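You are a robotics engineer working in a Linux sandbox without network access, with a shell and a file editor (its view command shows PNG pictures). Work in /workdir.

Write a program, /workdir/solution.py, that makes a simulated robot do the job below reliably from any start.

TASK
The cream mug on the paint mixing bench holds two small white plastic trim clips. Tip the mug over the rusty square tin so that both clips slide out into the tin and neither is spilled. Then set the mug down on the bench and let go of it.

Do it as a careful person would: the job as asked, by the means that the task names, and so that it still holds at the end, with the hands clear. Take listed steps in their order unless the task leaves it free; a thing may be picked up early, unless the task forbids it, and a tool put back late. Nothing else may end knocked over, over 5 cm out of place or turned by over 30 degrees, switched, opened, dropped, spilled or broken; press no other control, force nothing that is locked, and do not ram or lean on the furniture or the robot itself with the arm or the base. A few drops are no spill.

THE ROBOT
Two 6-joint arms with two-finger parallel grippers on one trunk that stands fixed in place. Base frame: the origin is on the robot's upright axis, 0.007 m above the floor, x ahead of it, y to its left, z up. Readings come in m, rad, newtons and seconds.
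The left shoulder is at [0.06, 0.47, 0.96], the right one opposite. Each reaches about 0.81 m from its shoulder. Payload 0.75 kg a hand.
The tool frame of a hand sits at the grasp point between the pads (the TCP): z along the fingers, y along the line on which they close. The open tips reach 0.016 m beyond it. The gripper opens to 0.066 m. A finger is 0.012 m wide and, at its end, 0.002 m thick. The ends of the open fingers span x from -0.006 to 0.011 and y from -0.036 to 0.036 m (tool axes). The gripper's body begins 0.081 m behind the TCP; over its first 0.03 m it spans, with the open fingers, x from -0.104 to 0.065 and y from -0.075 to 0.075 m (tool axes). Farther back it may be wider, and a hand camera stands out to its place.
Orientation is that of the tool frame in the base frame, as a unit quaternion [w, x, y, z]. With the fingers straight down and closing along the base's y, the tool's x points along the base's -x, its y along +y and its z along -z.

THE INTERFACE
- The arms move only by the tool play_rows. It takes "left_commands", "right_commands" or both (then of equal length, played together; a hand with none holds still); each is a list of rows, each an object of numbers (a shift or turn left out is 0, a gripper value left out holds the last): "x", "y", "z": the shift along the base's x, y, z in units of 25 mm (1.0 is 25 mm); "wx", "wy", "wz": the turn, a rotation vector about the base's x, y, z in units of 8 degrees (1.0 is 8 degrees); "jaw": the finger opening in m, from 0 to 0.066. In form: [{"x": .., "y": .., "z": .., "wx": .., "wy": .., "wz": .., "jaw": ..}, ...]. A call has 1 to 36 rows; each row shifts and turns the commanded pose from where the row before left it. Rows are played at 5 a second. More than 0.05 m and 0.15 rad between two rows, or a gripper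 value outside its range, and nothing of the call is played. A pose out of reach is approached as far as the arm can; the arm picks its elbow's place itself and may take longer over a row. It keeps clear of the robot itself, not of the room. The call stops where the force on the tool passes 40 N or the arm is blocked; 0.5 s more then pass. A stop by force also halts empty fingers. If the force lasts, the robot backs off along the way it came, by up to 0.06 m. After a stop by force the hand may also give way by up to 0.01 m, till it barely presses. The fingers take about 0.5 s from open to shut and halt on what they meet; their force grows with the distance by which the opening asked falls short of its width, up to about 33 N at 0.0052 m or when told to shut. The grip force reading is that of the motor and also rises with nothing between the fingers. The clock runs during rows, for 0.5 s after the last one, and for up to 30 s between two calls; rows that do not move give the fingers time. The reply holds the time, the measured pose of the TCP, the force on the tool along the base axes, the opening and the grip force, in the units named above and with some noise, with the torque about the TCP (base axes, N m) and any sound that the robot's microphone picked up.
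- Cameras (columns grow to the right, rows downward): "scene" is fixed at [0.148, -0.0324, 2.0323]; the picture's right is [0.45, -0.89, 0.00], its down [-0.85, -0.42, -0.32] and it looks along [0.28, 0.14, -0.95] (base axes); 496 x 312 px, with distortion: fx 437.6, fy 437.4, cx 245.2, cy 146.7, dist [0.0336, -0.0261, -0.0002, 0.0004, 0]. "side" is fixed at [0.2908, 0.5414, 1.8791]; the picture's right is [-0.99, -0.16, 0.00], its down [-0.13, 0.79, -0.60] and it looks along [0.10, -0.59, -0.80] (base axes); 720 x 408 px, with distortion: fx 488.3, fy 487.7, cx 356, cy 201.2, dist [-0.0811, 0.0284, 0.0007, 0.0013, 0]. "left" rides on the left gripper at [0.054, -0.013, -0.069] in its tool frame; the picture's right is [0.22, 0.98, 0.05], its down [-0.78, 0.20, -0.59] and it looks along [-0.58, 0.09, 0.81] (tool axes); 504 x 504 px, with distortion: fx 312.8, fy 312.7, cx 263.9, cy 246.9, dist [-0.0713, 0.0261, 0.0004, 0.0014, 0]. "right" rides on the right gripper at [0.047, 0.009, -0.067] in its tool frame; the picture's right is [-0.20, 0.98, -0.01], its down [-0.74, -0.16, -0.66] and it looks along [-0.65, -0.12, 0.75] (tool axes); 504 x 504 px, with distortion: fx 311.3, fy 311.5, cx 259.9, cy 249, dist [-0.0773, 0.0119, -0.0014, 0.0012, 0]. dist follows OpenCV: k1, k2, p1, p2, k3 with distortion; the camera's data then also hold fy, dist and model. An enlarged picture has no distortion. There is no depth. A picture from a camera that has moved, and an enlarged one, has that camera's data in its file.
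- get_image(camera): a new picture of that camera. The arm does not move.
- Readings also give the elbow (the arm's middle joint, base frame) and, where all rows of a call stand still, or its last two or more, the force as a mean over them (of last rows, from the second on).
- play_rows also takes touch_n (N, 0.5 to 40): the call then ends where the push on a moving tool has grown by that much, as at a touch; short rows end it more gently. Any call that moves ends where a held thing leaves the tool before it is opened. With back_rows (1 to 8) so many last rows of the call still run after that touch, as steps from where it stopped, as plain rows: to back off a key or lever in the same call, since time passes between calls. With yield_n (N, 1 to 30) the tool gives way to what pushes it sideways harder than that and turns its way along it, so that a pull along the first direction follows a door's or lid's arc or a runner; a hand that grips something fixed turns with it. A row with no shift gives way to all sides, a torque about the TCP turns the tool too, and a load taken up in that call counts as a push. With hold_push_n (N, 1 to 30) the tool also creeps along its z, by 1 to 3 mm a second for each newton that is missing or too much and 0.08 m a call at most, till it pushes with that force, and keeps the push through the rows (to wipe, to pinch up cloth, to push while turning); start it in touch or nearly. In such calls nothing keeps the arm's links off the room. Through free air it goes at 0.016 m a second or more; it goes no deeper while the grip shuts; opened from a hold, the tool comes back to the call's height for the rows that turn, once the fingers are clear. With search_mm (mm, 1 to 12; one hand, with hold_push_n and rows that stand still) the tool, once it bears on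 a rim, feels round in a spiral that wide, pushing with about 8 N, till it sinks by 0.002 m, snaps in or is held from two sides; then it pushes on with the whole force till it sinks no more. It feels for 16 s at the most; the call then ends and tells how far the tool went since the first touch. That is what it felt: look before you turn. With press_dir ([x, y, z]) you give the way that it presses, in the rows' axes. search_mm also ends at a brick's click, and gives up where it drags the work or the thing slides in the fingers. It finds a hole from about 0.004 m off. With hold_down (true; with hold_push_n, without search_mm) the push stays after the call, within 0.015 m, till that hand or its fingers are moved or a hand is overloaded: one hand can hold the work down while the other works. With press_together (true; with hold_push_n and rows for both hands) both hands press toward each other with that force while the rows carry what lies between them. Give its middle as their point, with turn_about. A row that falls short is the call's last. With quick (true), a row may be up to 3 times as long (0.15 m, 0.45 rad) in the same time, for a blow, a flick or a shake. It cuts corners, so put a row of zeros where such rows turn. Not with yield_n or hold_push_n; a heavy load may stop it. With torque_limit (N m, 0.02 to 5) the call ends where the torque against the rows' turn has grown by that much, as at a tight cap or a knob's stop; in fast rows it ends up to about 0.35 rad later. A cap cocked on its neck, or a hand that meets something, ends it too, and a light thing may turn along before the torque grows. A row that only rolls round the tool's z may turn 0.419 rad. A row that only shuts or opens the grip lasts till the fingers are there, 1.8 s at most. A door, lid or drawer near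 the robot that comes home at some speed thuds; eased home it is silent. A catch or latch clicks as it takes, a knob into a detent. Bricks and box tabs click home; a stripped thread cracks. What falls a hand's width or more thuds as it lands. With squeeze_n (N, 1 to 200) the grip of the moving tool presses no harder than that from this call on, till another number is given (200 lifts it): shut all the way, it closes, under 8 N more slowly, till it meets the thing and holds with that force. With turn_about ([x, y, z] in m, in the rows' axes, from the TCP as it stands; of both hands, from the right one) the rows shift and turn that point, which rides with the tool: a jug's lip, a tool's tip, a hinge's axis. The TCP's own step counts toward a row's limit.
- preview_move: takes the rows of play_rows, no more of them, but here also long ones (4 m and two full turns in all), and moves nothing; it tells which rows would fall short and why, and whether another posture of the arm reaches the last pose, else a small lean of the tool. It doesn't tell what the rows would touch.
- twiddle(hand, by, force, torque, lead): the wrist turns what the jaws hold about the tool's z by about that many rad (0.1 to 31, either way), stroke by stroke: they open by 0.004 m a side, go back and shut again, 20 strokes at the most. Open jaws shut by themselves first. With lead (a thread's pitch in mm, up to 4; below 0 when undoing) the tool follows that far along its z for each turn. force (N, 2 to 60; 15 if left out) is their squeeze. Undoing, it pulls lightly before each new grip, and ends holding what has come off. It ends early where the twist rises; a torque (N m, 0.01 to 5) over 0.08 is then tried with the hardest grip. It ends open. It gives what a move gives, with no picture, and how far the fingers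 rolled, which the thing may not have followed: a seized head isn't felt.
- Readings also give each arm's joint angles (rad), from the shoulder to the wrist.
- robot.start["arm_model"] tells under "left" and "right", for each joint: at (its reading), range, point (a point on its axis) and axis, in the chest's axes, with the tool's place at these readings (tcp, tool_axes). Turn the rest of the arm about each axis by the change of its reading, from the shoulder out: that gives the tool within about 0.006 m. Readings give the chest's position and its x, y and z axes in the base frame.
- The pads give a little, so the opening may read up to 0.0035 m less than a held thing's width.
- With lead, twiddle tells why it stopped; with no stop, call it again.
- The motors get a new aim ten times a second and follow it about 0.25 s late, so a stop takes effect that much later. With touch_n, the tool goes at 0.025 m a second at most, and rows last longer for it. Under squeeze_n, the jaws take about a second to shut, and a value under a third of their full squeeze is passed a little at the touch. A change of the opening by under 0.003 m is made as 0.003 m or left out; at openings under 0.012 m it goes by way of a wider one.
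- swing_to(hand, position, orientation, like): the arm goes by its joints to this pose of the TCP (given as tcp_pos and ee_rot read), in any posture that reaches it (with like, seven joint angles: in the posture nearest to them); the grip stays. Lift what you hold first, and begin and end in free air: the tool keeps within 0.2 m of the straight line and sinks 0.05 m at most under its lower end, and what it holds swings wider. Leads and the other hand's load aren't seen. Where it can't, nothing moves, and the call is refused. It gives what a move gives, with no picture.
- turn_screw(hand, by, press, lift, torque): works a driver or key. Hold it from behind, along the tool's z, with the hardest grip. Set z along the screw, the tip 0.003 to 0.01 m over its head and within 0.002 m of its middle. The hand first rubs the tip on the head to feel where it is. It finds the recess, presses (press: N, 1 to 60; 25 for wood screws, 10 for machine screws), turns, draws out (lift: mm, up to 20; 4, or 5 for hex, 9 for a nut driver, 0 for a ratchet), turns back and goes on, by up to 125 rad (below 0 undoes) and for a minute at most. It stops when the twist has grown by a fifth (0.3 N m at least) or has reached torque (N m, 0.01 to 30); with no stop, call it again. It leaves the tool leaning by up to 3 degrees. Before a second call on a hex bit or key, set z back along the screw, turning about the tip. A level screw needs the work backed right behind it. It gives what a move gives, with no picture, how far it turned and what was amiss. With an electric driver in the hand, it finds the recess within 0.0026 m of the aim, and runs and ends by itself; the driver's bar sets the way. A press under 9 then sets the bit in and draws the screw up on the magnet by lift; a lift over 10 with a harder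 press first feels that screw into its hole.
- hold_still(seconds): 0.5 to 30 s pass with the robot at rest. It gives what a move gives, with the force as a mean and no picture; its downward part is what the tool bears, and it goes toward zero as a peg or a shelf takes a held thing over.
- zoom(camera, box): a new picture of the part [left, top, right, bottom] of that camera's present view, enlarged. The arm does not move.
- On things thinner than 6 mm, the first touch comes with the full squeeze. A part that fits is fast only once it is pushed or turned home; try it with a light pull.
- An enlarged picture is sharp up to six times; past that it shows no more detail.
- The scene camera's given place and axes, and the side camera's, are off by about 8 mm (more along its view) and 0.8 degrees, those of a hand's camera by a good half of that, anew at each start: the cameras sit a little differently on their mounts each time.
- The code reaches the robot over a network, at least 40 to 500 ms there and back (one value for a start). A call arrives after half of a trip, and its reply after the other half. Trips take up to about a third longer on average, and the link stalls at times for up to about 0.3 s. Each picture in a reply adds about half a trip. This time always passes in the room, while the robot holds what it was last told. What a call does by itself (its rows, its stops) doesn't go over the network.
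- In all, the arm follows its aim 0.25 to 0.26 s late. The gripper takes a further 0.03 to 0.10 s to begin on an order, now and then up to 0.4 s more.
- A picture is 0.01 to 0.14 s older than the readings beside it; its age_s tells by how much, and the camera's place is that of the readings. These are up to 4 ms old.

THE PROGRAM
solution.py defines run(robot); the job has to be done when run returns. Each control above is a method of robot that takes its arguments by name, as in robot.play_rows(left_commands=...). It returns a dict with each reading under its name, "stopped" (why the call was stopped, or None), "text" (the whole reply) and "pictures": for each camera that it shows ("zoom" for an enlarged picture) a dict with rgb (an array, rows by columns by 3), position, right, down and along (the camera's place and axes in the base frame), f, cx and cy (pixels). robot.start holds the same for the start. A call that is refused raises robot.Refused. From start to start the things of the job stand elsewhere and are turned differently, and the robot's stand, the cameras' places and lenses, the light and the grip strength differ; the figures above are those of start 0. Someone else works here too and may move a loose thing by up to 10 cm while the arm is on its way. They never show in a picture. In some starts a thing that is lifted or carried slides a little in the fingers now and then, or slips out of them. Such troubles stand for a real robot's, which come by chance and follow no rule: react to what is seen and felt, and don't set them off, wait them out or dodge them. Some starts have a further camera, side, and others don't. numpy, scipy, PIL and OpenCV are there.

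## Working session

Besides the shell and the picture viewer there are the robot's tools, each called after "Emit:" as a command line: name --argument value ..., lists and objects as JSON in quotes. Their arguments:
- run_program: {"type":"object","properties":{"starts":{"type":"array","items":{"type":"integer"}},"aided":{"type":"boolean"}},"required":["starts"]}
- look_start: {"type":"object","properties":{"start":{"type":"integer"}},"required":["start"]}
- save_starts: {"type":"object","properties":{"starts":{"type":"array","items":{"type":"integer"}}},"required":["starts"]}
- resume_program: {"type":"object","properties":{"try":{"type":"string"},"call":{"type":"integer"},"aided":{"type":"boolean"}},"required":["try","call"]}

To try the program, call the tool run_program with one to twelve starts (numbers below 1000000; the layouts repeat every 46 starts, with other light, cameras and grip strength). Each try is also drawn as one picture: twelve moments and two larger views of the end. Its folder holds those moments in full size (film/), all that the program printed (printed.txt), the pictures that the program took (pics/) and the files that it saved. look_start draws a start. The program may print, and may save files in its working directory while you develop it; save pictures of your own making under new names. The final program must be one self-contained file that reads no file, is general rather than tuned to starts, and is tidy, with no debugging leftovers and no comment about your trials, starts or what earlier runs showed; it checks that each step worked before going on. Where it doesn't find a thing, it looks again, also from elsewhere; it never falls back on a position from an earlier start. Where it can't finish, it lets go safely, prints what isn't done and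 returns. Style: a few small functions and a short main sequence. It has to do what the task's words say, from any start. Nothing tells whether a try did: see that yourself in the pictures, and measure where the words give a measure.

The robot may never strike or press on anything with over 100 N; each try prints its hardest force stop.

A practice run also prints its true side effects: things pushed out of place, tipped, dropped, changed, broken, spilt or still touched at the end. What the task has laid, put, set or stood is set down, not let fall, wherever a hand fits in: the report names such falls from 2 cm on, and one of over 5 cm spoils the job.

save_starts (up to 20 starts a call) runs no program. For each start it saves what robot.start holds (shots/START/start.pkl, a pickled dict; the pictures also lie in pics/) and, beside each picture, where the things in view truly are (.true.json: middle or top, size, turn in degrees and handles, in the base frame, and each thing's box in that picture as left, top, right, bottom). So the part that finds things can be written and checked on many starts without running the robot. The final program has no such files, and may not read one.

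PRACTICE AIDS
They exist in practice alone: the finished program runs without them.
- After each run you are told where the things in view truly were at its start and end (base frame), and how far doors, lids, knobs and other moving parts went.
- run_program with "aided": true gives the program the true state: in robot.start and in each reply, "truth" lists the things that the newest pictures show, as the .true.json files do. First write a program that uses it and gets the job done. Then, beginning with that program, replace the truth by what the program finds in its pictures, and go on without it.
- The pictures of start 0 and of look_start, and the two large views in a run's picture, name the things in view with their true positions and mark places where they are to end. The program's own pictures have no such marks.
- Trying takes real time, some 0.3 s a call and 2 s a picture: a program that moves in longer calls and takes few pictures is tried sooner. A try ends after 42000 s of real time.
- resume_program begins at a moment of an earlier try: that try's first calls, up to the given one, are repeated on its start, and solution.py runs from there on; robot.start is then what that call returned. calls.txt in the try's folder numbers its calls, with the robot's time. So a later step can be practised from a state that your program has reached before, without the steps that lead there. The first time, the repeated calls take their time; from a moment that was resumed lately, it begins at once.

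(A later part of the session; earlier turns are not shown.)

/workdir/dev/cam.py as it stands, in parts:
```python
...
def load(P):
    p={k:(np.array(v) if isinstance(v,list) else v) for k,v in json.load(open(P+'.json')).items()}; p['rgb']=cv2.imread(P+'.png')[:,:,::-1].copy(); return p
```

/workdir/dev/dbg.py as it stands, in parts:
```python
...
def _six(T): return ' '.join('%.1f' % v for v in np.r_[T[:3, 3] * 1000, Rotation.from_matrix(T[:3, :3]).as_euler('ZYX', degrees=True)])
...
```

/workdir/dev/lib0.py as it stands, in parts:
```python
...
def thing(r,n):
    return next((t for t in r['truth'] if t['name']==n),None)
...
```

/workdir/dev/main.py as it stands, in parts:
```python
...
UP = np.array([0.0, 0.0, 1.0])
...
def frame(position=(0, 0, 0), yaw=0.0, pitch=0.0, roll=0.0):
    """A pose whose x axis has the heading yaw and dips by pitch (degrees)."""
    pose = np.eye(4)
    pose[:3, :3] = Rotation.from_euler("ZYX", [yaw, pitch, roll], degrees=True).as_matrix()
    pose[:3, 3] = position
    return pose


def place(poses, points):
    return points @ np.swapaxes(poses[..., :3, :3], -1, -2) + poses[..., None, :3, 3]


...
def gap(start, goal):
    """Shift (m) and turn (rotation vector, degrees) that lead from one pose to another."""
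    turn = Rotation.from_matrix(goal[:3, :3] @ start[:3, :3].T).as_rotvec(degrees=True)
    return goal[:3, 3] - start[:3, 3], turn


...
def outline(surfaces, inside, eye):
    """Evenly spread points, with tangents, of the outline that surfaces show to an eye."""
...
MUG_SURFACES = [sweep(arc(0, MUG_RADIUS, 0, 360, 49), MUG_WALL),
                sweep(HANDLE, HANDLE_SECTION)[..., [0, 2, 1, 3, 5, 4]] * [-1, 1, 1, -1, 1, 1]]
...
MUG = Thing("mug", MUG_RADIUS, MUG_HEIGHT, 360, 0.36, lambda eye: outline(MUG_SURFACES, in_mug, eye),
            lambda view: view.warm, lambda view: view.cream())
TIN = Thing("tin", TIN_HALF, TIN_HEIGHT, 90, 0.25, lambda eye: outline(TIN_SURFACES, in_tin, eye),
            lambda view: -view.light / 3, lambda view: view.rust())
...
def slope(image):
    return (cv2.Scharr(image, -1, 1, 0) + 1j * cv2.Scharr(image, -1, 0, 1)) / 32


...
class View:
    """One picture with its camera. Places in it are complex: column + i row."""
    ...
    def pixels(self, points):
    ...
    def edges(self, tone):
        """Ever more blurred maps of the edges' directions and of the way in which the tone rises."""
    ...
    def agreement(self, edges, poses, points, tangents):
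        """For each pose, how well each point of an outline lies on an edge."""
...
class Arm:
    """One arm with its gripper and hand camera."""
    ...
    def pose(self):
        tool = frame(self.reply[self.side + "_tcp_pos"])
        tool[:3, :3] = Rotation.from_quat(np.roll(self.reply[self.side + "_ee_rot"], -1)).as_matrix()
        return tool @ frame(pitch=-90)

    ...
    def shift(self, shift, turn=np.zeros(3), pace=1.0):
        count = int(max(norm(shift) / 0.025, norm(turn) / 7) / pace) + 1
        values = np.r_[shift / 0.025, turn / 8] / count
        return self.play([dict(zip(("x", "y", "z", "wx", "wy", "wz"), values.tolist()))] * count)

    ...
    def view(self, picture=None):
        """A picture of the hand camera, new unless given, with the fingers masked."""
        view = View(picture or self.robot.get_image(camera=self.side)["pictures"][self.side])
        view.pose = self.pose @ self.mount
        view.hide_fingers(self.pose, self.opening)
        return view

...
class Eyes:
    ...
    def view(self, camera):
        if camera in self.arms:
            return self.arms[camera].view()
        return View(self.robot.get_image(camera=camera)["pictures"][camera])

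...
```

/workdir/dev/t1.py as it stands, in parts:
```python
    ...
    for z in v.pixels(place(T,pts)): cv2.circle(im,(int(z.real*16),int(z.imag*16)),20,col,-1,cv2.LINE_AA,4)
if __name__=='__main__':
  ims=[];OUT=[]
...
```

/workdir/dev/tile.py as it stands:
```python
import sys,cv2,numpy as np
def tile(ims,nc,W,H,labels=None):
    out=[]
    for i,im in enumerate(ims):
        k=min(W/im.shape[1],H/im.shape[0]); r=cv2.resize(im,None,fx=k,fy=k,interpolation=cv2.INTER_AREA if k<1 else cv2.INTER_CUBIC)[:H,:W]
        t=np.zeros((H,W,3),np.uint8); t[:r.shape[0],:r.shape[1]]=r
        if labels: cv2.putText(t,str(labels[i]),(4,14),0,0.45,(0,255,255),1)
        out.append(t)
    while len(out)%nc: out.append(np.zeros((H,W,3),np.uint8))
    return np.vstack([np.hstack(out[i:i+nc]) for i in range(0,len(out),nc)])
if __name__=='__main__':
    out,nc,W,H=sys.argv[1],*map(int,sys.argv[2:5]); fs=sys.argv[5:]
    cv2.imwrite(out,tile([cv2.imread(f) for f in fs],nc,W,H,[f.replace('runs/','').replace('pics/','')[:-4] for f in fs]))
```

```bash
cd /workdir; cat > dev/exp2.py <<'EOF'

def run(robot):
    a=Arm(robot,'right'); out=open('res.txt','w')
    print(robot.start['arm_model']['right']['range'],a.lengths,file=out)
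    def log(tag): print(tag,a.reply['time'],_six(a.pose),'|',' '.join('%.2f'%v for v in np.degrees(np.delete(a.reply['right_joint angles'],2))),file=out,flush=True)
    def hold(s): a.reply=robot.hold_still(seconds=s); log('   hold')
    a.shift(*gap(a.pose,frame((0.40,-0.15,1.12),0,55))); log('hover'); hold(1); hold(3)
    a.shift(*gap(frame((0.40,-0.15,1.12),0,55),frame((0.42,-0.15,1.08),0,25))); log('pre'); hold(1); hold(3)
    for d in (UP,-UP,np.array([1.,0,0]),np.array([0,1.,0]),np.array([0,-1.,0])):
        for i in range(8):
            a.shift(0.002*d); log(str(d))
        hold(1); hold(3)
EOF
cat dev/main.py dev/exp2.py dev/dbg.py > solution.py
```

```text
(no output)
```

Emit:
run_program --starts '[0]'

```text
start 0: the program ran to its end; ended at 80 s after 56 calls; force stops 0; side effects: none; picture: runs/008_start0/film.png
truly, at the start (base frame, m): mug middle [0.481, 0.006, 0.92], turned 174.0 degrees; rusty brush tin middle [0.477, 0.16, 0.935], turned -106.0 degrees; trim clip middle [0.511, 0.002, 0.889], turned -96.0 degrees; masking tape roll middle [0.334, 0.512, 0.885], turned -90.0 degrees; spray gun cup middle [0.332, 0.666, 0.93], turned -104.0 degrees; masking tape roll middle [0.395, 0.32, 0.885], turned -140.0 degrees; spray gun cup middle [0.471, 0.661, 0.93], turned -105.0 degrees; gun washer start button middle [0.572, 0.698, 0.943], slid to -0.0 (shut 0.0, open 0.004); engine enamel tin middle [0.346, 0.811, 0.922], turned -105.0 degrees; mixing cup middle [0.6, -0.283, 0.928], turned -92.0 degrees; stirring stick middle [0.33, -0.148, 0.877], turned -86.0 degrees; mixing bench middle drawer middle [0.421, 0.503, 0.733], slid to 0.0268 (shut 0.0, open 0.336)
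truly, at the end (base frame, m): mug middle [0.481, 0.006, 0.92], turned 174.0 degrees; rusty brush tin middle [0.477, 0.16, 0.935], turned -106.0 degrees; trim clip middle [0.511, 0.002, 0.889], turned -96.0 degrees; stirring stick middle [0.33, -0.148, 0.877], turned -86.0 degrees; mixing cup middle [0.6, -0.283, 0.928], turned -92.0 degrees; masking tape roll middle [0.334, 0.512, 0.885], turned -90.0 degrees; spray gun cup middle [0.332, 0.666, 0.93], turned -104.0 degrees; masking tape roll middle [0.395, 0.32, 0.885], turned -140.0 degrees; mixing bench right drawer middle [0.429, -0.121, 0.733], slid to 0.0 (shut 0.0, open 0.336); spray gun cup middle [0.471, 0.661, 0.93], turned -105.0 degrees; cup of thinner middle [0.763, -0.168, 0.928], turned -92.0 degrees; gun washer start button middle [0.572, 0.698, 0.943], slid to -0.0 (shut 0.0, open 0.004); cup of grey primer middle [0.757, -0.368, 0.928], turned -92.0 degrees; engine enamel tin middle [0.346, 0.811, 0.922], turned -105.0 degrees; cup of red base coat middle [0.822, 0.023, 0.928], turned -61.0 degrees; mixing bench middle drawer middle [0.421, 0.503, 0.733], slid to 0.0268 (shut 0.0, open 0.336)
truly, parts that move: gun washer start button slides from 0 (shut) to 4 (open) mm: -0 at the start, -0 to -0 on the way, -0 at the end; mixing bench middle drawer slides from 0 (shut) to 336 (open) mm: 26.8 at the start, 26.8 to 26.8 on the way, 26.8 at the end; mixing bench right drawer slides from 0 (shut) to 336 (open) mm: 0 at the start, 0 to 0 on the way, 0 at the end; kitchen scale tare button slides from 0 (shut) to 2 (open) mm: -0 at the start, -0 to -0 on the way, -0 at the end
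```

```bash
cd /workdir; cat runs/008_start0/res.txt
```

```text
[[-3.05433, 3.05433], [-1.81514, 1.22173], [0.0, 0.0], [0.03491, 3.10669], [-3.05433, 3.05433], [-1.8326, 2.19911], [-3.05433, 3.05433]] [0.3 0.3 0.2]
hover 3.5 397.1 -150.9 1116.6 -1.1 55.4 -1.2 | 55.12 6.42 77.98 -28.99 76.49 57.01
   hold 5.2 397.5 -150.0 1116.3 -1.2 55.2 -1.5 | 55.29 6.59 77.81 -29.22 76.38 57.12
   hold 8.9 397.5 -150.0 1116.3 -1.2 55.2 -1.5 | 55.29 6.59 77.81 -29.22 76.38 57.12
pre 10.6 420.7 -148.9 1071.9 -1.1 25.8 -1.3 | 60.91 5.33 103.08 -70.59 57.41 94.82
   hold 12.3 421.0 -148.9 1071.9 -1.1 25.5 -1.5 | 60.91 5.33 103.30 -71.10 57.30 94.88
   hold 16.1 420.9 -148.9 1071.9 -1.1 25.5 -1.5 | 60.91 5.33 103.30 -71.10 57.30 94.88
[0. 0. 1.] 17.0 421.0 -148.9 1071.9 -1.1 25.5 -1.5 | 60.91 5.33 103.30 -71.10 57.30 94.88
[0. 0. 1.] 17.9 420.8 -148.9 1071.6 -1.1 25.6 -1.7 | 60.91 5.33 103.30 -70.87 57.30 94.60
[0. 0. 1.] 18.8 420.7 -148.7 1071.6 -1.0 25.7 -2.0 | 60.91 5.33 103.19 -70.70 57.30 94.02
[0. 0. 1.] 19.8 420.7 -148.5 1072.8 -1.1 25.8 -2.2 | 60.91 5.33 102.90 -70.42 57.41 93.62
[0. 0. 1.] 20.7 420.6 -147.9 1073.8 -1.0 25.8 -2.2 | 60.91 5.33 102.67 -70.30 57.52 93.28
[0. 0. 1.] 21.6 420.5 -147.2 1075.1 -1.1 26.0 -2.4 | 61.02 5.33 102.27 -69.90 57.58 92.82
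[0. 0. 1.] 22.5 420.3 -147.1 1076.2 -1.1 26.0 -2.3 | 61.02 5.33 102.10 -69.79 57.81 92.48
[0. 0. 1.] 23.4 420.7 -147.0 1077.6 -1.1 26.0 -2.4 | 61.02 5.21 101.87 -69.61 57.93 92.07
   hold 25.1 420.7 -146.9 1077.7 -1.1 26.0 -2.4 | 61.02 5.21 101.81 -69.50 57.93 92.07
   hold 28.8 420.7 -146.9 1077.7 -1.1 26.0 -2.4 | 61.02 5.21 101.81 -69.50 57.93 92.07
[-0. -0. -1.] 29.8 420.7 -146.9 1077.7 -1.1 26.0 -2.4 | 61.02 5.21 101.81 -69.50 57.93 92.07
[-0. -0. -1.] 30.7 420.8 -146.9 1077.9 -1.1 26.0 -2.2 | 61.02 5.21 101.81 -69.61 57.93 92.42
[-0. -0. -1.] 31.6 420.8 -146.9 1077.9 -1.1 25.8 -1.9 | 61.02 5.21 101.87 -69.79 57.93 92.82
[-0. -0. -1.] 32.6 420.5 -147.4 1076.6 -1.1 25.7 -1.9 | 61.02 5.21 102.22 -70.07 57.93 93.22
[-0. -0. -1.] 33.5 420.5 -147.4 1075.6 -1.0 25.6 -1.8 | 61.02 5.21 102.50 -70.30 57.70 93.62
[-0. -0. -1.] 34.4 420.4 -147.9 1074.5 -1.0 25.6 -1.6 | 61.02 5.21 102.79 -70.59 57.58 94.08
[-0. -0. -1.] 35.4 420.3 -148.1 1073.1 -1.0 25.6 -1.6 | 61.02 5.21 103.08 -70.82 57.52 94.48
[-0. -0. -1.] 36.3 420.0 -148.5 1072.1 -1.1 25.5 -1.5 | 61.02 5.21 103.30 -71.10 57.41 95.00
   hold 38.0 420.0 -148.6 1072.1 -1.1 25.5 -1.5 | 61.02 5.21 103.30 -71.10 57.41 95.00
   hold 41.7 420.0 -148.6 1072.1 -1.1 25.5 -1.5 | 61.02 5.21 103.30 -71.10 57.41 95.00
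[1. 0. 0.] 42.7 420.3 -147.5 1071.9 -0.6 25.5 -1.3 | 61.02 5.21 103.30 -71.10 57.12 95.00
[1. 0. 0.] 43.6 421.8 -148.5 1071.8 -0.7 25.4 -1.2 | 60.68 5.21 103.30 -71.10 56.78 95.00
[1. 0. 0.] 44.6 423.5 -149.3 1072.0 -0.8 25.5 -1.2 | 60.39 5.21 103.30 -71.10 56.61 94.88
[1. 0. 0.] 45.5 424.6 -149.7 1072.9 -0.5 25.5 -1.0 | 60.22 5.21 103.08 -71.10 56.38 94.82
[1. 0. 0.] 46.4 426.7 -150.4 1073.0 -0.6 25.4 -0.9 | 59.87 5.21 103.08 -71.22 56.09 94.82
[1. 0. 0.] 47.4 428.2 -150.7 1074.7 -0.5 25.3 -0.8 | 59.70 5.21 102.90 -71.22 55.92 94.60
[1. 0. 0.] 48.3 429.7 -150.8 1075.7 -0.5 25.2 -0.6 | 59.47 5.21 102.67 -71.22 55.69 94.48
[1. 0. 0.] 49.2 432.1 -150.9 1076.7 -0.5 25.2 -0.6 | 59.19 5.39 102.27 -71.22 55.52 94.19
   hold 50.9 432.1 -150.9 1076.7 -0.5 25.2 -0.6 | 59.19 5.39 102.27 -71.22 55.52 94.19
   hold 54.6 432.1 -150.9 1076.7 -0.5 25.2 -0.6 | 59.19 5.39 102.27 -71.22 55.52 94.19
[0. 1. 0.] 55.5 433.1 -149.0 1077.2 -0.3 25.1 -0.6 | 59.19 5.67 101.87 -71.22 55.52 94.08
[0. 1. 0.] 56.5 434.3 -147.3 1077.6 -0.4 25.1 -0.5 | 59.19 6.07 101.30 -71.10 55.58 94.02
[0. 1. 0.] 57.4 434.3 -145.9 1076.6 -0.4 25.1 -0.7 | 59.30 6.42 101.13 -71.10 55.69 94.02
[0. 1. 0.] 58.3 434.9 -143.3 1076.6 -0.5 25.1 -0.6 | 59.42 6.82 100.61 -70.99 55.81 94.02
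[0. 1. 0.] 59.2 434.6 -140.8 1077.0 -0.3 25.1 -0.6 | 59.59 7.10 100.21 -70.87 55.98 93.91
[0. 1. 0.] 60.1 434.4 -138.6 1077.2 -0.3 25.0 -0.6 | 59.82 7.39 99.69 -70.82 56.32 93.79
[0. 1. 0.] 61.0 434.5 -137.4 1077.4 -0.3 25.0 -0.6 | 59.87 7.62 99.29 -70.70 56.38 93.68
[0. 1. 0.] 61.9 434.8 -136.0 1077.4 -0.3 25.1 -0.6 | 59.87 7.91 98.89 -70.59 56.49 93.51
   hold 63.6 434.8 -135.9 1077.4 -0.3 25.1 -0.6 | 59.99 7.91 98.89 -70.59 56.49 93.51
   hold 67.4 434.8 -135.9 1077.4 -0.3 25.1 -0.6 | 59.99 7.91 98.89 -70.59 56.49 93.51
[ 0. -1.  0.] 68.3 434.8 -135.9 1077.4 -0.3 25.1 -0.6 | 59.99 7.91 98.89 -70.59 56.49 93.51
[ 0. -1.  0.] 69.2 434.8 -135.9 1077.4 -0.3 25.1 -0.6 | 59.87 7.91 98.89 -70.59 56.49 93.51
[ 0. -1.  0.] 70.1 434.8 -136.9 1075.2 -0.4 25.3 -0.9 | 59.87 7.91 99.29 -70.59 56.38 93.51
[ 0. -1.  0.] 71.0 435.3 -137.9 1072.9 -0.6 25.3 -1.1 | 59.70 7.91 99.58 -70.70 56.21 93.51
[ 0. -1.  0.] 71.9 435.1 -139.4 1070.3 -0.6 25.6 -1.5 | 59.59 7.91 100.10 -70.82 56.09 93.51
[ 0. -1.  0.] 72.8 435.7 -141.3 1067.5 -0.9 25.7 -1.9 | 59.42 7.91 100.50 -70.82 55.92 93.51
[ 0. -1.  0.] 73.8 435.6 -141.9 1066.1 -0.8 25.8 -2.0 | 59.42 7.91 100.73 -70.87 55.81 93.62
[ 0. -1.  0.] 74.7 436.0 -144.4 1064.5 -1.0 26.0 -2.2 | 59.07 7.68 101.30 -70.99 55.52 93.68
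   hold 76.4 436.0 -144.4 1064.5 -1.0 26.0 -2.2 | 59.07 7.68 101.30 -70.99 55.52 93.68
   hold 80.1 436.0 -144.4 1064.5 -1.0 26.0 -2.2 | 59.07 7.68 101.30 -70.99 55.52 93.68
```

```bash
cd /workdir; ls shots/0 shots/0/pics; python3 - <<'EOF'
import json,glob,numpy as np
for s in list(range(20)):
    th={}
    for f in glob.glob(f'shots/{s}/pics/*.true.json'):
        d=json.load(open(f)); d=d if isinstance(d,list) else d.get('things',d)
        for t in d: th[(t['name'],tuple(t.get('centre',t.get('top',[]))))]=t
    m=[t for t in th.values() if t['name']=='mug']; n=[t for t in th.values() if t['name']=='rusty brush tin']
    if m and n: print(s,m[0]['centre'],m[0]['yaw'],n[0]['centre'],n[0]['yaw'])
print(list(th.values())[0])
EOF
```

```text
shots/0:
pics
start.pkl

shots/0/pics:
000_left.json
000_left.png
000_left.true.json
000_right.json
000_right.png
000_right.true.json
000_scene.json
000_scene.png
000_scene.true.json
000_side.json
000_side.png
000_side.true.json
0 [0.481, 0.006, 0.92] 174.0 [0.477, 0.16, 0.935] -106.0
1 [0.534, -0.216, 0.934] -159.0 [0.449, 0.017, 0.949] 62.0
2 [0.539, -0.02, 0.928] 165.0 [0.548, 0.313, 0.943] 4.0
3 [0.614, -0.076, 0.93] -158.0 [0.52, 0.061, 0.945] -65.0
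5 [0.389, -0.095, 0.921] 173.0 [0.351, 0.089, 0.936] -16.0
6 [0.526, -0.113, 0.929] 177.0 [0.497, 0.166, 0.944] -88.0
7 [0.425, -0.167, 0.936] -176.0 [0.469, 0.008, 0.951] -143.0
8 [0.542, -0.094, 0.928] 171.0 [0.575, 0.14, 0.943] 116.0
9 [0.455, -0.114, 0.936] 164.0 [0.46, 0.053, 0.951] -110.0
10 [0.461, -0.068, 0.925] -172.0 [0.451, 0.084, 0.94] 55.0
11 [0.389, -0.159, 0.931] 173.0 [0.458, 0.025, 0.946] -127.0
12 [0.468, -0.112, 0.928] 175.0 [0.563, 0.181, 0.943] 93.0
13 [0.572, 0.005, 0.921] 179.0 [0.587, 0.203, 0.936] 120.0
14 [0.465, -0.142, 0.926] 172.0 [0.397, 0.102, 0.941] 112.0
15 [0.637, -0.155, 0.931] -170.0 [0.584, 0.18, 0.946] -165.0
16 [0.593, -0.093, 0.934] 166.0 [0.545, 0.06, 0.949] 165.0
17 [0.489, -0.12, 0.922] -175.0 [0.408, 0.132, 0.937] 20.0
18 [0.498, -0.169, 0.926] -174.0 [0.482, 0.022, 0.941] 11.0
19 [0.48, 0.036, 0.919] 174.0 [0.491, 0.169, 0.934] 70.0
{'name': 'mug', 'centre': [0.48, 0.036, 0.919], 'size': [0.116, 0.078, 0.095], 'yaw': 174.0, 'tilt': 0, 'foot_top_z': [0.872, 0.967], 'handles': [[0.427, 0.042, 0.927]]}
```

```bash
cd /workdir; python3 - <<'EOF'
import pickle,numpy as np
s=pickle.load(open('shots/0/start.pkl','rb'))
for k,v in s['arm_model']['right'].items(): print(k,np.round(v,3).tolist())
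print([k for k in s])
EOF
nproc
```

```text
at [-0.001, -0.337, 0.0, 1.585, 0.002, 1.9, 0.003]
range [[-3.054, 3.054], [-1.815, 1.222], [0.0, 0.0], [0.035, 3.107], [-3.054, 3.054], [-1.833, 2.199], [-3.054, 3.054]]
point [[0.06, -0.47, -0.048], [0.06, -0.47, 0.0], [0.06, -0.47, 0.0], [0.017, -0.47, 0.303], [0.207, -0.47, 0.366], [0.302, -0.47, 0.398], [0.301, -0.47, 0.293]]
axis [[0.0, 0.0, 1.0], [0.001, 1.0, 0.0], [0.0, 0.0, 0.0], [0.001, 1.0, 0.0], [0.948, -0.001, 0.317], [0.0, 1.0, 0.002], [-0.006, 0.002, -1.0]]
2Traceback (most recent call last):
  File "<stdin>", line 3, in <module>
    return _wrapfunc(a, 'round', decimals=decimals, out=out)
    return _wrapit(obj, method, *args, **kwds)
    result = getattr(arr, method)(*args, **kwds)
numpy._core._exceptions._UFuncOutputCastingError: Cannot cast ufunc 'multiply' output from dtype('float64') to dtype('bool') with casting rule 'same_kind'
```

```bash
cd /workdir; python3 dev/tile.py view/a.png 2 900 560 shots/15/pics/000_scene.png shots/15/pics/000_side.png shots/920061/pics/000_scene.png shots/12/pics/000_scene.png
```

```text
(no output)
```

View /workdir/view/a.png

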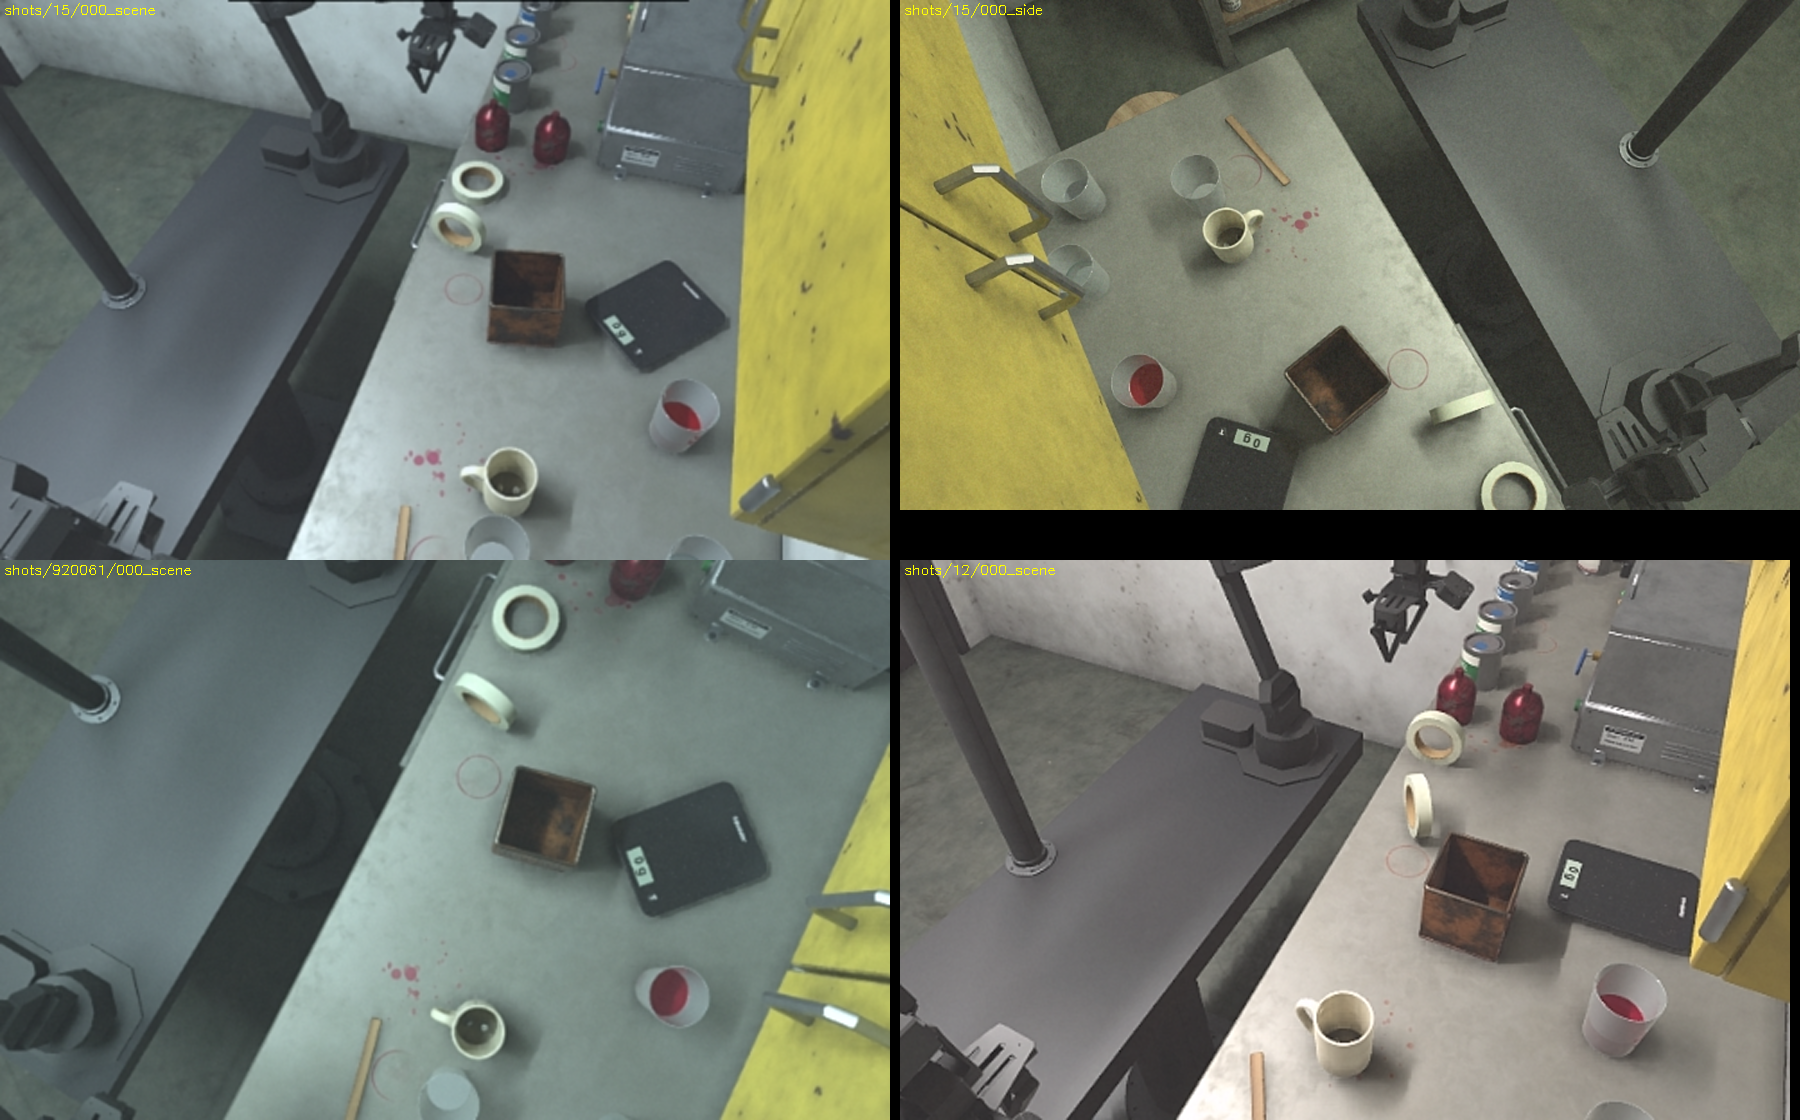

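```bash
cd /workdir; cat > dev/ov.py <<'EOF'
"""python3 dev/ov.py out.png ncols rundir:idx ...   overlay of logged fits"""
import sys,pickle,cv2,numpy as np
sys.path.insert(0,'dev')
from main import *
_c={}
def load(run,i):
    if run not in _c: _c[run]=pickle.load(open(f'runs/{run}/data.pkl','rb'))
    d=_c[run][i]; pic=dict(d['pic']); pic['rgb']=cv2.imdecode(pic['rgb'],1)
    v=View(pic); v.pose=d['pose']; v.free=np.unpackbits(d['free'])[:v.light.size].reshape(v.light.shape).astype(np.float32)
    return v,d
def draw(v,thing,pose,text='',size=600,gain=1.0):
    im=np.clip(v.picture['rgb'][...,::-1].astype(np.float32)*gain,0,255).astype(np.uint8); k=size/max(im.shape[:2])
    im=cv2.resize(im,None,fx=k,fy=k,interpolation=cv2.INTER_CUBIC); out=np.zeros((size,size,3),np.uint8); out[:im.shape[0],:im.shape[1]]=im[:size,:size]
    if thing is not None:
        pts,_=thing.outline((inv(pose)@v.pose)[:3,3])
        for p in v.pixels(place(pose,pts)): cv2.circle(out,(int((p.real+.5)*k),int((p.imag+.5)*k)),1,(0,0,255),-1)
    cv2.putText(out,text,(4,16),0,0.5,(0,255,255),1); return out
def grid(ims,n):
    ims=ims+[np.zeros_like(ims[0])]*(-len(ims)%n); return np.vstack([np.hstack(ims[i:i+n]) for i in range(0,len(ims),n)])
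if __name__=='__main__':
    ims=[]; n=int(sys.argv[2])
    for a in sys.argv[3:]:
        run,ids=a.split(':')
        for i in ids.split(','):
            v,d=load(run,int(i)); ims.append(draw(v,{'mug':MUG,'tin':TIN}.get(d['thing']),d['found'],f"{run}:{i} {d['who']} {d['score']:.2f}",size=min(600,1600//n)))
    cv2.imwrite(sys.argv[1],grid(ims,n))
EOF
python3 dev/ov.py view/a.png 3 007_start1:5,8,10,11,13,14
```

```text
(no output)
```

View /workdir/view/a.png

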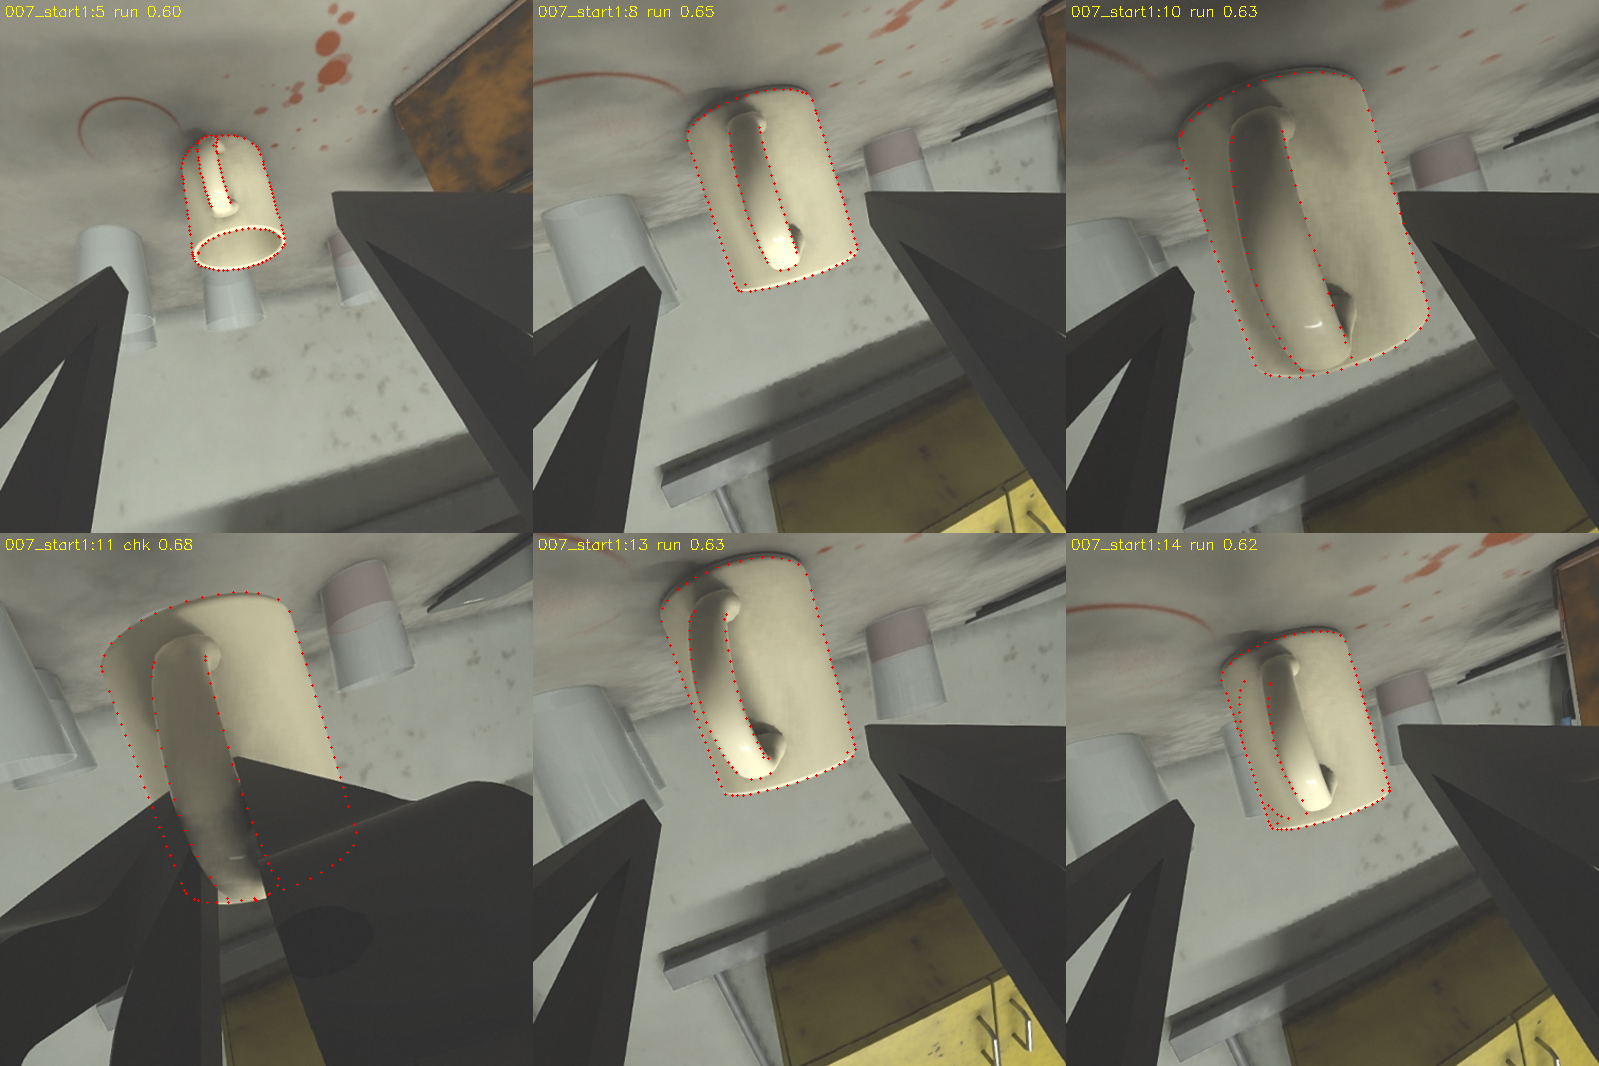

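```bash
cd /workdir; cat > dev/t6.py <<'EOF'
import sys; sys.path.insert(0,'dev')
from ov import *
for run,ids in (('007_start1',(5,7,8,9,10,13,14)),('007_start18',(5,7,8,9,10,14,15,16,20,21))):
  for i in ids:
    v,d=load(run,i)
    if d['thing']!='mug': continue
    e=v.edges(MUG.tone(v)); out=[]
    for yaw in range(-16,17,2):
        p=d['found']@frame(yaw=yaw); pts,t=MUG.outline((inv(p)@v.pose)[:3,3]); out.append(v.agreement(e[1],p,pts,t).mean())
    print(run,i,' '.join('%3.0f'%(100*x) for x in out))
EOF
python3 dev/t6.py
```

```text
007_start1 5  59  61  62  61  56  58  60  63  69  63  60  60  62  67  66  61  58
007_start1 7  63  67  68  65  60  61  64  67  76  65  62  62  66  72  64  60  56
007_start1 8  64  65  69  66  61  63  64  68  77  68  62  64  64  70  74  65  61
007_start1 9  65  66  67  67  63  64  67  68  78  67  66  66  71  73  68  62  59
007_start1 10  64  61  64  62  60  59  60  64  74  63  63  65  56  53  52  50  57
007_start1 13  67  68  67  66  66  64  65  66  78  72  69  61  60  57  62  64  59
007_start1 14  64  66  73  69  65  65  65  68  75  68  67  64  60  62  64  67  66
007_start18 5  63  63  63  64  67  66  67  66  72  68  66  64  63  64  63  64  62
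007_start18 7  73  73  76  75  69  68  72  74  85  73  70  70  72  82  82  75  69
007_start18 8  69  75  74  72  70  68  70  73  83  71  68  67  69  80  82  75  72
007_start18 9  71  74  75  71  70  70  71  73  84  73  73  75  80  80  72  67  65
007_start18 10  63  64  67  65  62  61  63  66  74  66  67  64  56  56  58  59  61
007_start18 14  71  73  82  75  70  69  72  75  80  75  71  68  68  69  74  71  70
007_start18 15  75  72  73  73  76  76  74  75  79  75  67  65  66  71  73  73  70
007_start18 16  55  54  56  52  52  54  51  54  55  51  42  40  40  46  52  52  50
007_start18 20  72  75  85  75  70  69  71  76  79  79  74  72  69  69  72  77  72
007_start18 21  70  74  75  75  75  74  72  78  76  72  66  69  67  74  70  69  70
```

```bash
cd /workdir; cat > dev/t7.py <<'EOF'
import sys; sys.path.insert(0,'dev')
from ov import *
ims=[]
for run,i in (('007_start1',14),('007_start18',8),('007_start18',14),('007_start18',16),('007_start18',20)):
    v,d=load(run,i); c=v.pixels(place(d['found'],np.array([[-0.03,0,0.05]])))[0]
    x,y=int(c.real)-150,max(int(c.imag)-150,0); rgb=v.picture['rgb']
    g=abs(slope(v.light)); w=v.warm
    a=[rgb[...,::-1],np.dstack([np.clip(g/0.03,0,1)*255]*3),np.dstack([np.clip(w/0.4,0,1)*255]*3)]
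    ims.append(np.vstack([np.uint8(b[y:y+300,x:x+300]) for b in a]))
cv2.imwrite('view/a.png',np.hstack(ims))
EOF
python3 dev/t7.py
```

```text
(no output)
```

View /workdir/view/a.png

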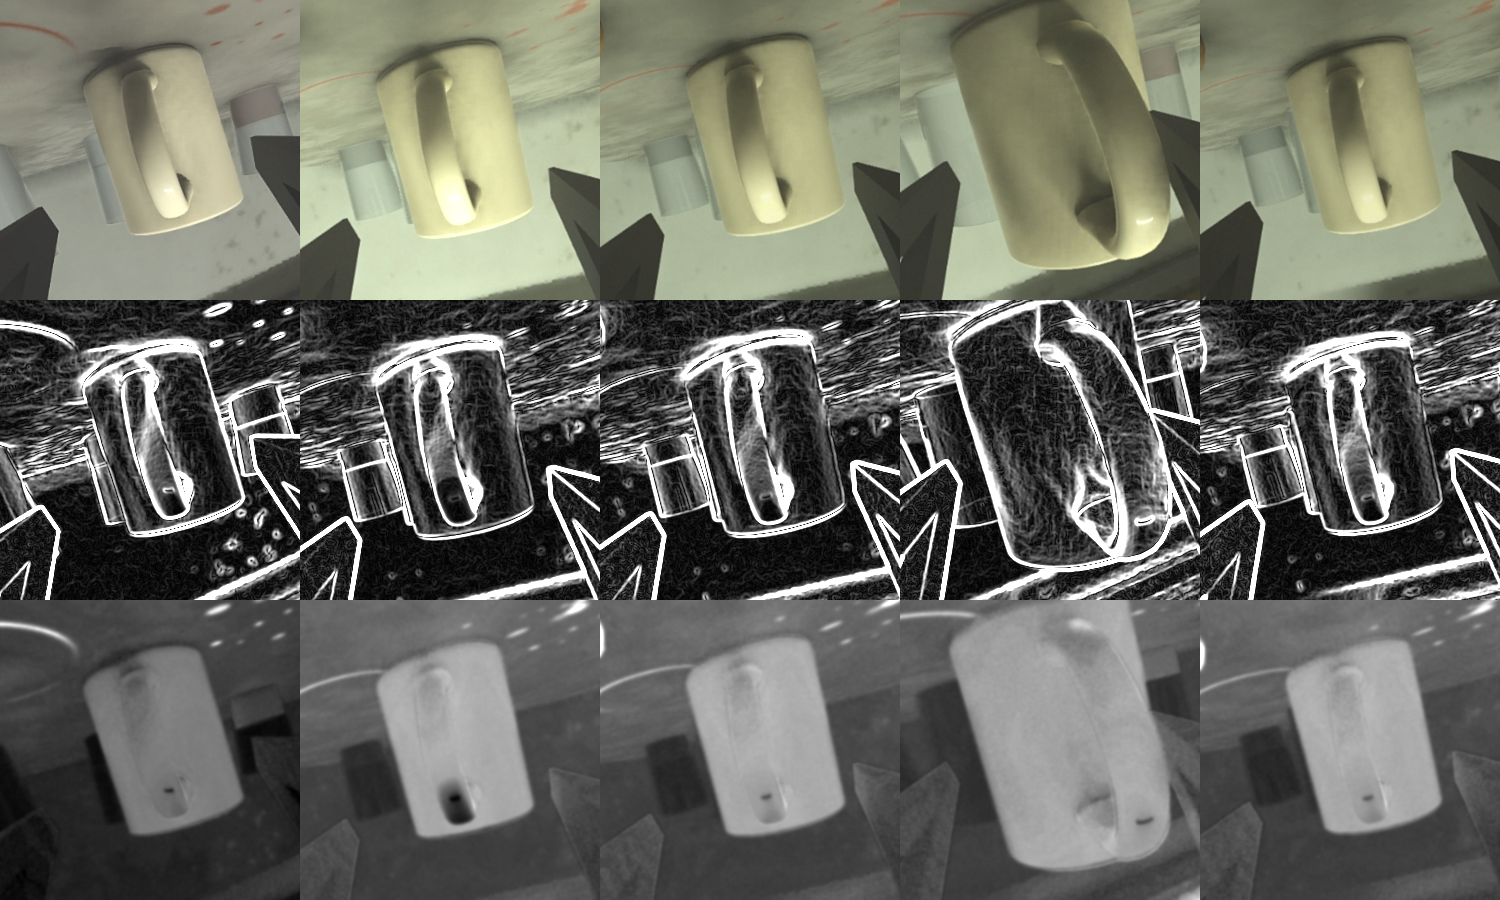

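```bash
cd /workdir; cat > dev/t6.py <<'EOF'
import sys; sys.path.insert(0,'dev')
from ov import *
import ov
def scan(view,mug,turns,lev=0):
    def seen(part,pose): return outline([MUG_SURFACES[part]],in_mug,(inv(pose)@view.pose)[:3,3])
    body=view.pixels(place(mug,seen(0,mug)[0])); edges=view.edges(view.warm)[lev]
    near=0.003*view.picture['f']/norm(mug[:3,3]-view.pose[:3,3])
    def merit(pose):
        p,t=seen(1,pose); apart=abs(view.pixels(place(pose,p))[:,None]-body).min(1)>near
        return np.where(apart,view.agreement(edges,pose,p,t),0.15).mean()
    return np.array([merit(mug@frame(yaw=y)) for y in turns])
if __name__=='__main__':
  T=np.arange(-20,20.1,0.5)
  for run in ('007_start1','007_start18'):
    load(run,0)
    for i in range(4,len(ov._c[run])):
        v,d=load(run,i)
        if d['thing']!='mug': continue
        o=''
        for lev in (0,1):
            m=scan(v,d['found'],T,lev); b=m.argmax(); far=abs(T-T[b])>5
            o+=' | best %5.1f %.2f second %5.1f %.2f'%(T[b],m[b],T[far][m[far].argmax()],m[far].max())
        print(run[4:],i,d['who'],o)
EOF
python3 dev/t6.py
```

```text
start1 5 run  | best   0.0 0.37 second  11.0 0.23 | best   0.0 0.40 second  11.0 0.30
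start1 7 run  | best   0.0 0.37 second  11.5 0.15 | best   0.0 0.41 second  11.5 0.19
start1 8 run  | best   0.0 0.36 second  11.0 0.16 | best   0.0 0.41 second  11.5 0.22
start1 9 run  | best   0.0 0.33 second  11.0 0.13 | best   0.0 0.39 second  11.0 0.18
start1 10 run  | best   0.0 0.35 second -12.5 0.12 | best   0.0 0.42 second -12.5 0.17
start1 11 chk  | best   0.0 0.19 second   5.5 0.08 | best   0.0 0.23 second   5.5 0.11
start1 12 chk  | best   0.0 0.18 second  13.0 0.08 | best   0.0 0.24 second  13.0 0.10
start1 13 run  | best   0.0 0.37 second -11.0 0.13 | best   0.0 0.46 second -11.0 0.17
start1 14 run  | best -11.0 0.35 second   0.0 0.15 | best -11.5 0.41 second   0.0 0.19
start18 5 run  | best   0.0 0.35 second  12.5 0.11 | best   0.0 0.40 second  12.5 0.15
start18 7 run  | best   0.0 0.38 second  11.5 0.22 | best   0.0 0.43 second  11.5 0.27
start18 8 run  | best   0.0 0.37 second  11.0 0.18 | best   0.0 0.41 second  11.0 0.24
start18 9 run  | best   0.0 0.34 second  11.0 0.15 | best   0.0 0.39 second  11.5 0.19
start18 10 run  | best   0.0 0.32 second -12.5 0.13 | best   0.0 0.41 second -12.5 0.18
start18 11 chk  | best   0.0 0.23 second  -8.0 0.08 | best   0.0 0.30 second  -8.0 0.10
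start18 12 chk  | best   0.0 0.23 second -10.0 0.09 | best   0.0 0.29 second -10.0 0.12
start18 13 run  | best   0.0 0.35 second  11.0 0.16 | best   0.0 0.43 second  11.5 0.21
start18 14 run  | best -11.5 0.35 second   0.0 0.14 | best -11.5 0.42 second   1.0 0.20
start18 15 run  | best -19.5 0.36 second  -9.0 0.12 | best -19.5 0.44 second  -9.0 0.16
start18 16 run  | best -12.5 0.11 second  12.0 0.08 | best -12.5 0.16 second  12.0 0.10
start18 17 chk  | best   0.0 0.28 second   6.5 0.07 | best   0.0 0.34 second   5.5 0.10
start18 18 chk  | best   0.0 0.29 second  13.5 0.09 | best   0.0 0.34 second  13.5 0.12
start18 19 run  | best   0.0 0.40 second -11.0 0.19 | best   0.0 0.48 second -11.0 0.24
start18 20 run  | best -12.0 0.35 second   3.0 0.13 | best -12.0 0.42 second   3.0 0.19
start18 21 run  | best  -1.5 0.13 second  10.5 0.12 | best  -2.0 0.17 second -10.0 0.16
start18 22 run  | best -14.5 0.12 second  -1.5 0.08 | best -14.5 0.17 second  -1.5 0.11
start18 23 chk  | best   0.0 0.31 second   6.0 0.07 | best   0.0 0.36 second   6.0 0.09
start18 24 run  | best   0.0 0.39 second -11.0 0.15 | best   0.0 0.47 second -11.5 0.19
start18 25 run  | best -11.5 0.33 second   0.0 0.14 | best -11.5 0.40 second   0.5 0.18
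start18 26 run  | best -20.0 0.35 second  -8.5 0.14 | best -20.0 0.43 second  -8.5 0.18
start18 27 run  | best -14.0 0.12 second  -2.5 0.09 | best -14.0 0.18 second  -2.5 0.14
start18 28 chk  | best   0.0 0.22 second   8.0 0.09 | best   0.0 0.26 second   7.5 0.10
start18 29 chk  | best   0.0 0.36 second -18.5 0.08 | best   0.0 0.42 second -18.5 0.10
start18 30 run  | best   0.0 0.42 second  11.5 0.14 | best   0.0 0.50 second  11.5 0.18
start18 31 run  | best   0.0 0.39 second -11.0 0.13 | best   0.0 0.43 second -11.0 0.18
start18 32 run  | best   0.0 0.36 second  11.0 0.13 | best   0.0 0.42 second  11.0 0.17
start18 33 run  | best   0.0 0.32 second  12.0 0.15 | best   0.0 0.39 second  12.0 0.20
start18 34 chk  | best   0.0 0.23 second  12.5 0.06 | best   0.5 0.27 second  12.5 0.08
start18 35 chk  | best   0.0 0.20 second  12.5 0.08 | best   0.0 0.25 second  12.5 0.12
start18 36 run  | best   0.0 0.41 second  11.0 0.13 | best   0.0 0.46 second  13.5 0.18
start18 37 run  | best   0.0 0.42 second  11.5 0.13 | best   0.0 0.48 second  11.0 0.19
start18 38 run  | best   0.0 0.35 second  12.0 0.14 | best   0.0 0.43 second  12.0 0.18
start18 39 run  | best   0.0 0.37 second  10.5 0.13 | best   0.0 0.50 second  10.5 0.18
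start18 40 chk  | best   0.0 0.30 second -15.0 0.08 | best   0.0 0.38 second -15.0 0.11
start18 41 run  | best   0.0 0.24 second  11.5 0.07 | best   0.0 0.32 second  11.5 0.09
start18 42 run  | best   0.0 0.39 second -11.5 0.14 | best   0.0 0.46 second -11.0 0.20
start18 43 run  | best   0.0 0.31 second -11.5 0.15 | best   0.0 0.40 second -11.5 0.22
start18 44 run  | best   0.0 0.40 second -11.5 0.13 | best   0.0 0.51 second -11.5 0.18
start18 45 chk  | best   0.0 0.33 second -10.5 0.09 | best   0.0 0.40 second -10.0 0.12
start18 46 chk  | best   0.0 0.24 second -10.0 0.12 | best   0.0 0.29 second -10.0 0.17
start18 47 run  | best   0.0 0.32 second  11.5 0.15 | best   0.0 0.41 second -11.5 0.19
start18 48 run  | best -11.5 0.36 second   2.0 0.15 | best -11.5 0.42 second   2.0 0.19
start18 49 run  | best  10.0 0.12 second  -9.5 0.10 | best  -9.5 0.16 second   9.5 0.15
start18 50 run  | best -17.0 0.13 second  -2.5 0.08 | best -17.0 0.18 second  -2.5 0.12
start18 51 chk  | best   0.0 0.29 second   6.5 0.08 | best   0.0 0.35 second   6.5 0.11
start18 52 run  | best   0.0 0.39 second -11.0 0.16 | best   0.0 0.45 second -11.0 0.18
start18 53 run  | best -11.5 0.34 second   0.0 0.14 | best -11.5 0.39 second   0.0 0.18
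start18 54 run  | best -10.0 0.10 second  12.5 0.09 | best -20.0 0.16 second -10.0 0.15
start18 55 run  | best -13.5 0.10 second  -5.5 0.08 | best -14.0 0.16 second  -5.0 0.12
start18 56 chk  | best   0.0 0.25 second   6.5 0.07 | best   0.0 0.29 second   6.5 0.08
start18 57 chk  | best   0.0 0.23 second -18.0 0.10 | best   0.0 0.29 second -18.0 0.11
start18 58 run  | best   0.0 0.38 second  15.5 0.12 | best   0.0 0.43 second  14.5 0.18
start18 59 run  | best -11.5 0.33 second   0.0 0.15 | best -11.5 0.39 second   0.0 0.19
start18 60 run  | best -10.0 0.12 second   9.5 0.09 | best -10.0 0.16 second  -2.5 0.11
start18 61 run  | best -16.0 0.10 second  -6.5 0.07 | best -16.0 0.15 second  -6.5 0.11
start18 62 chk  | best   0.0 0.20 second   7.0 0.09 | best   0.0 0.24 second   6.0 0.11
start18 63 chk  | best   0.0 0.19 second -17.0 0.09 | best   0.0 0.23 second -17.0 0.11
```

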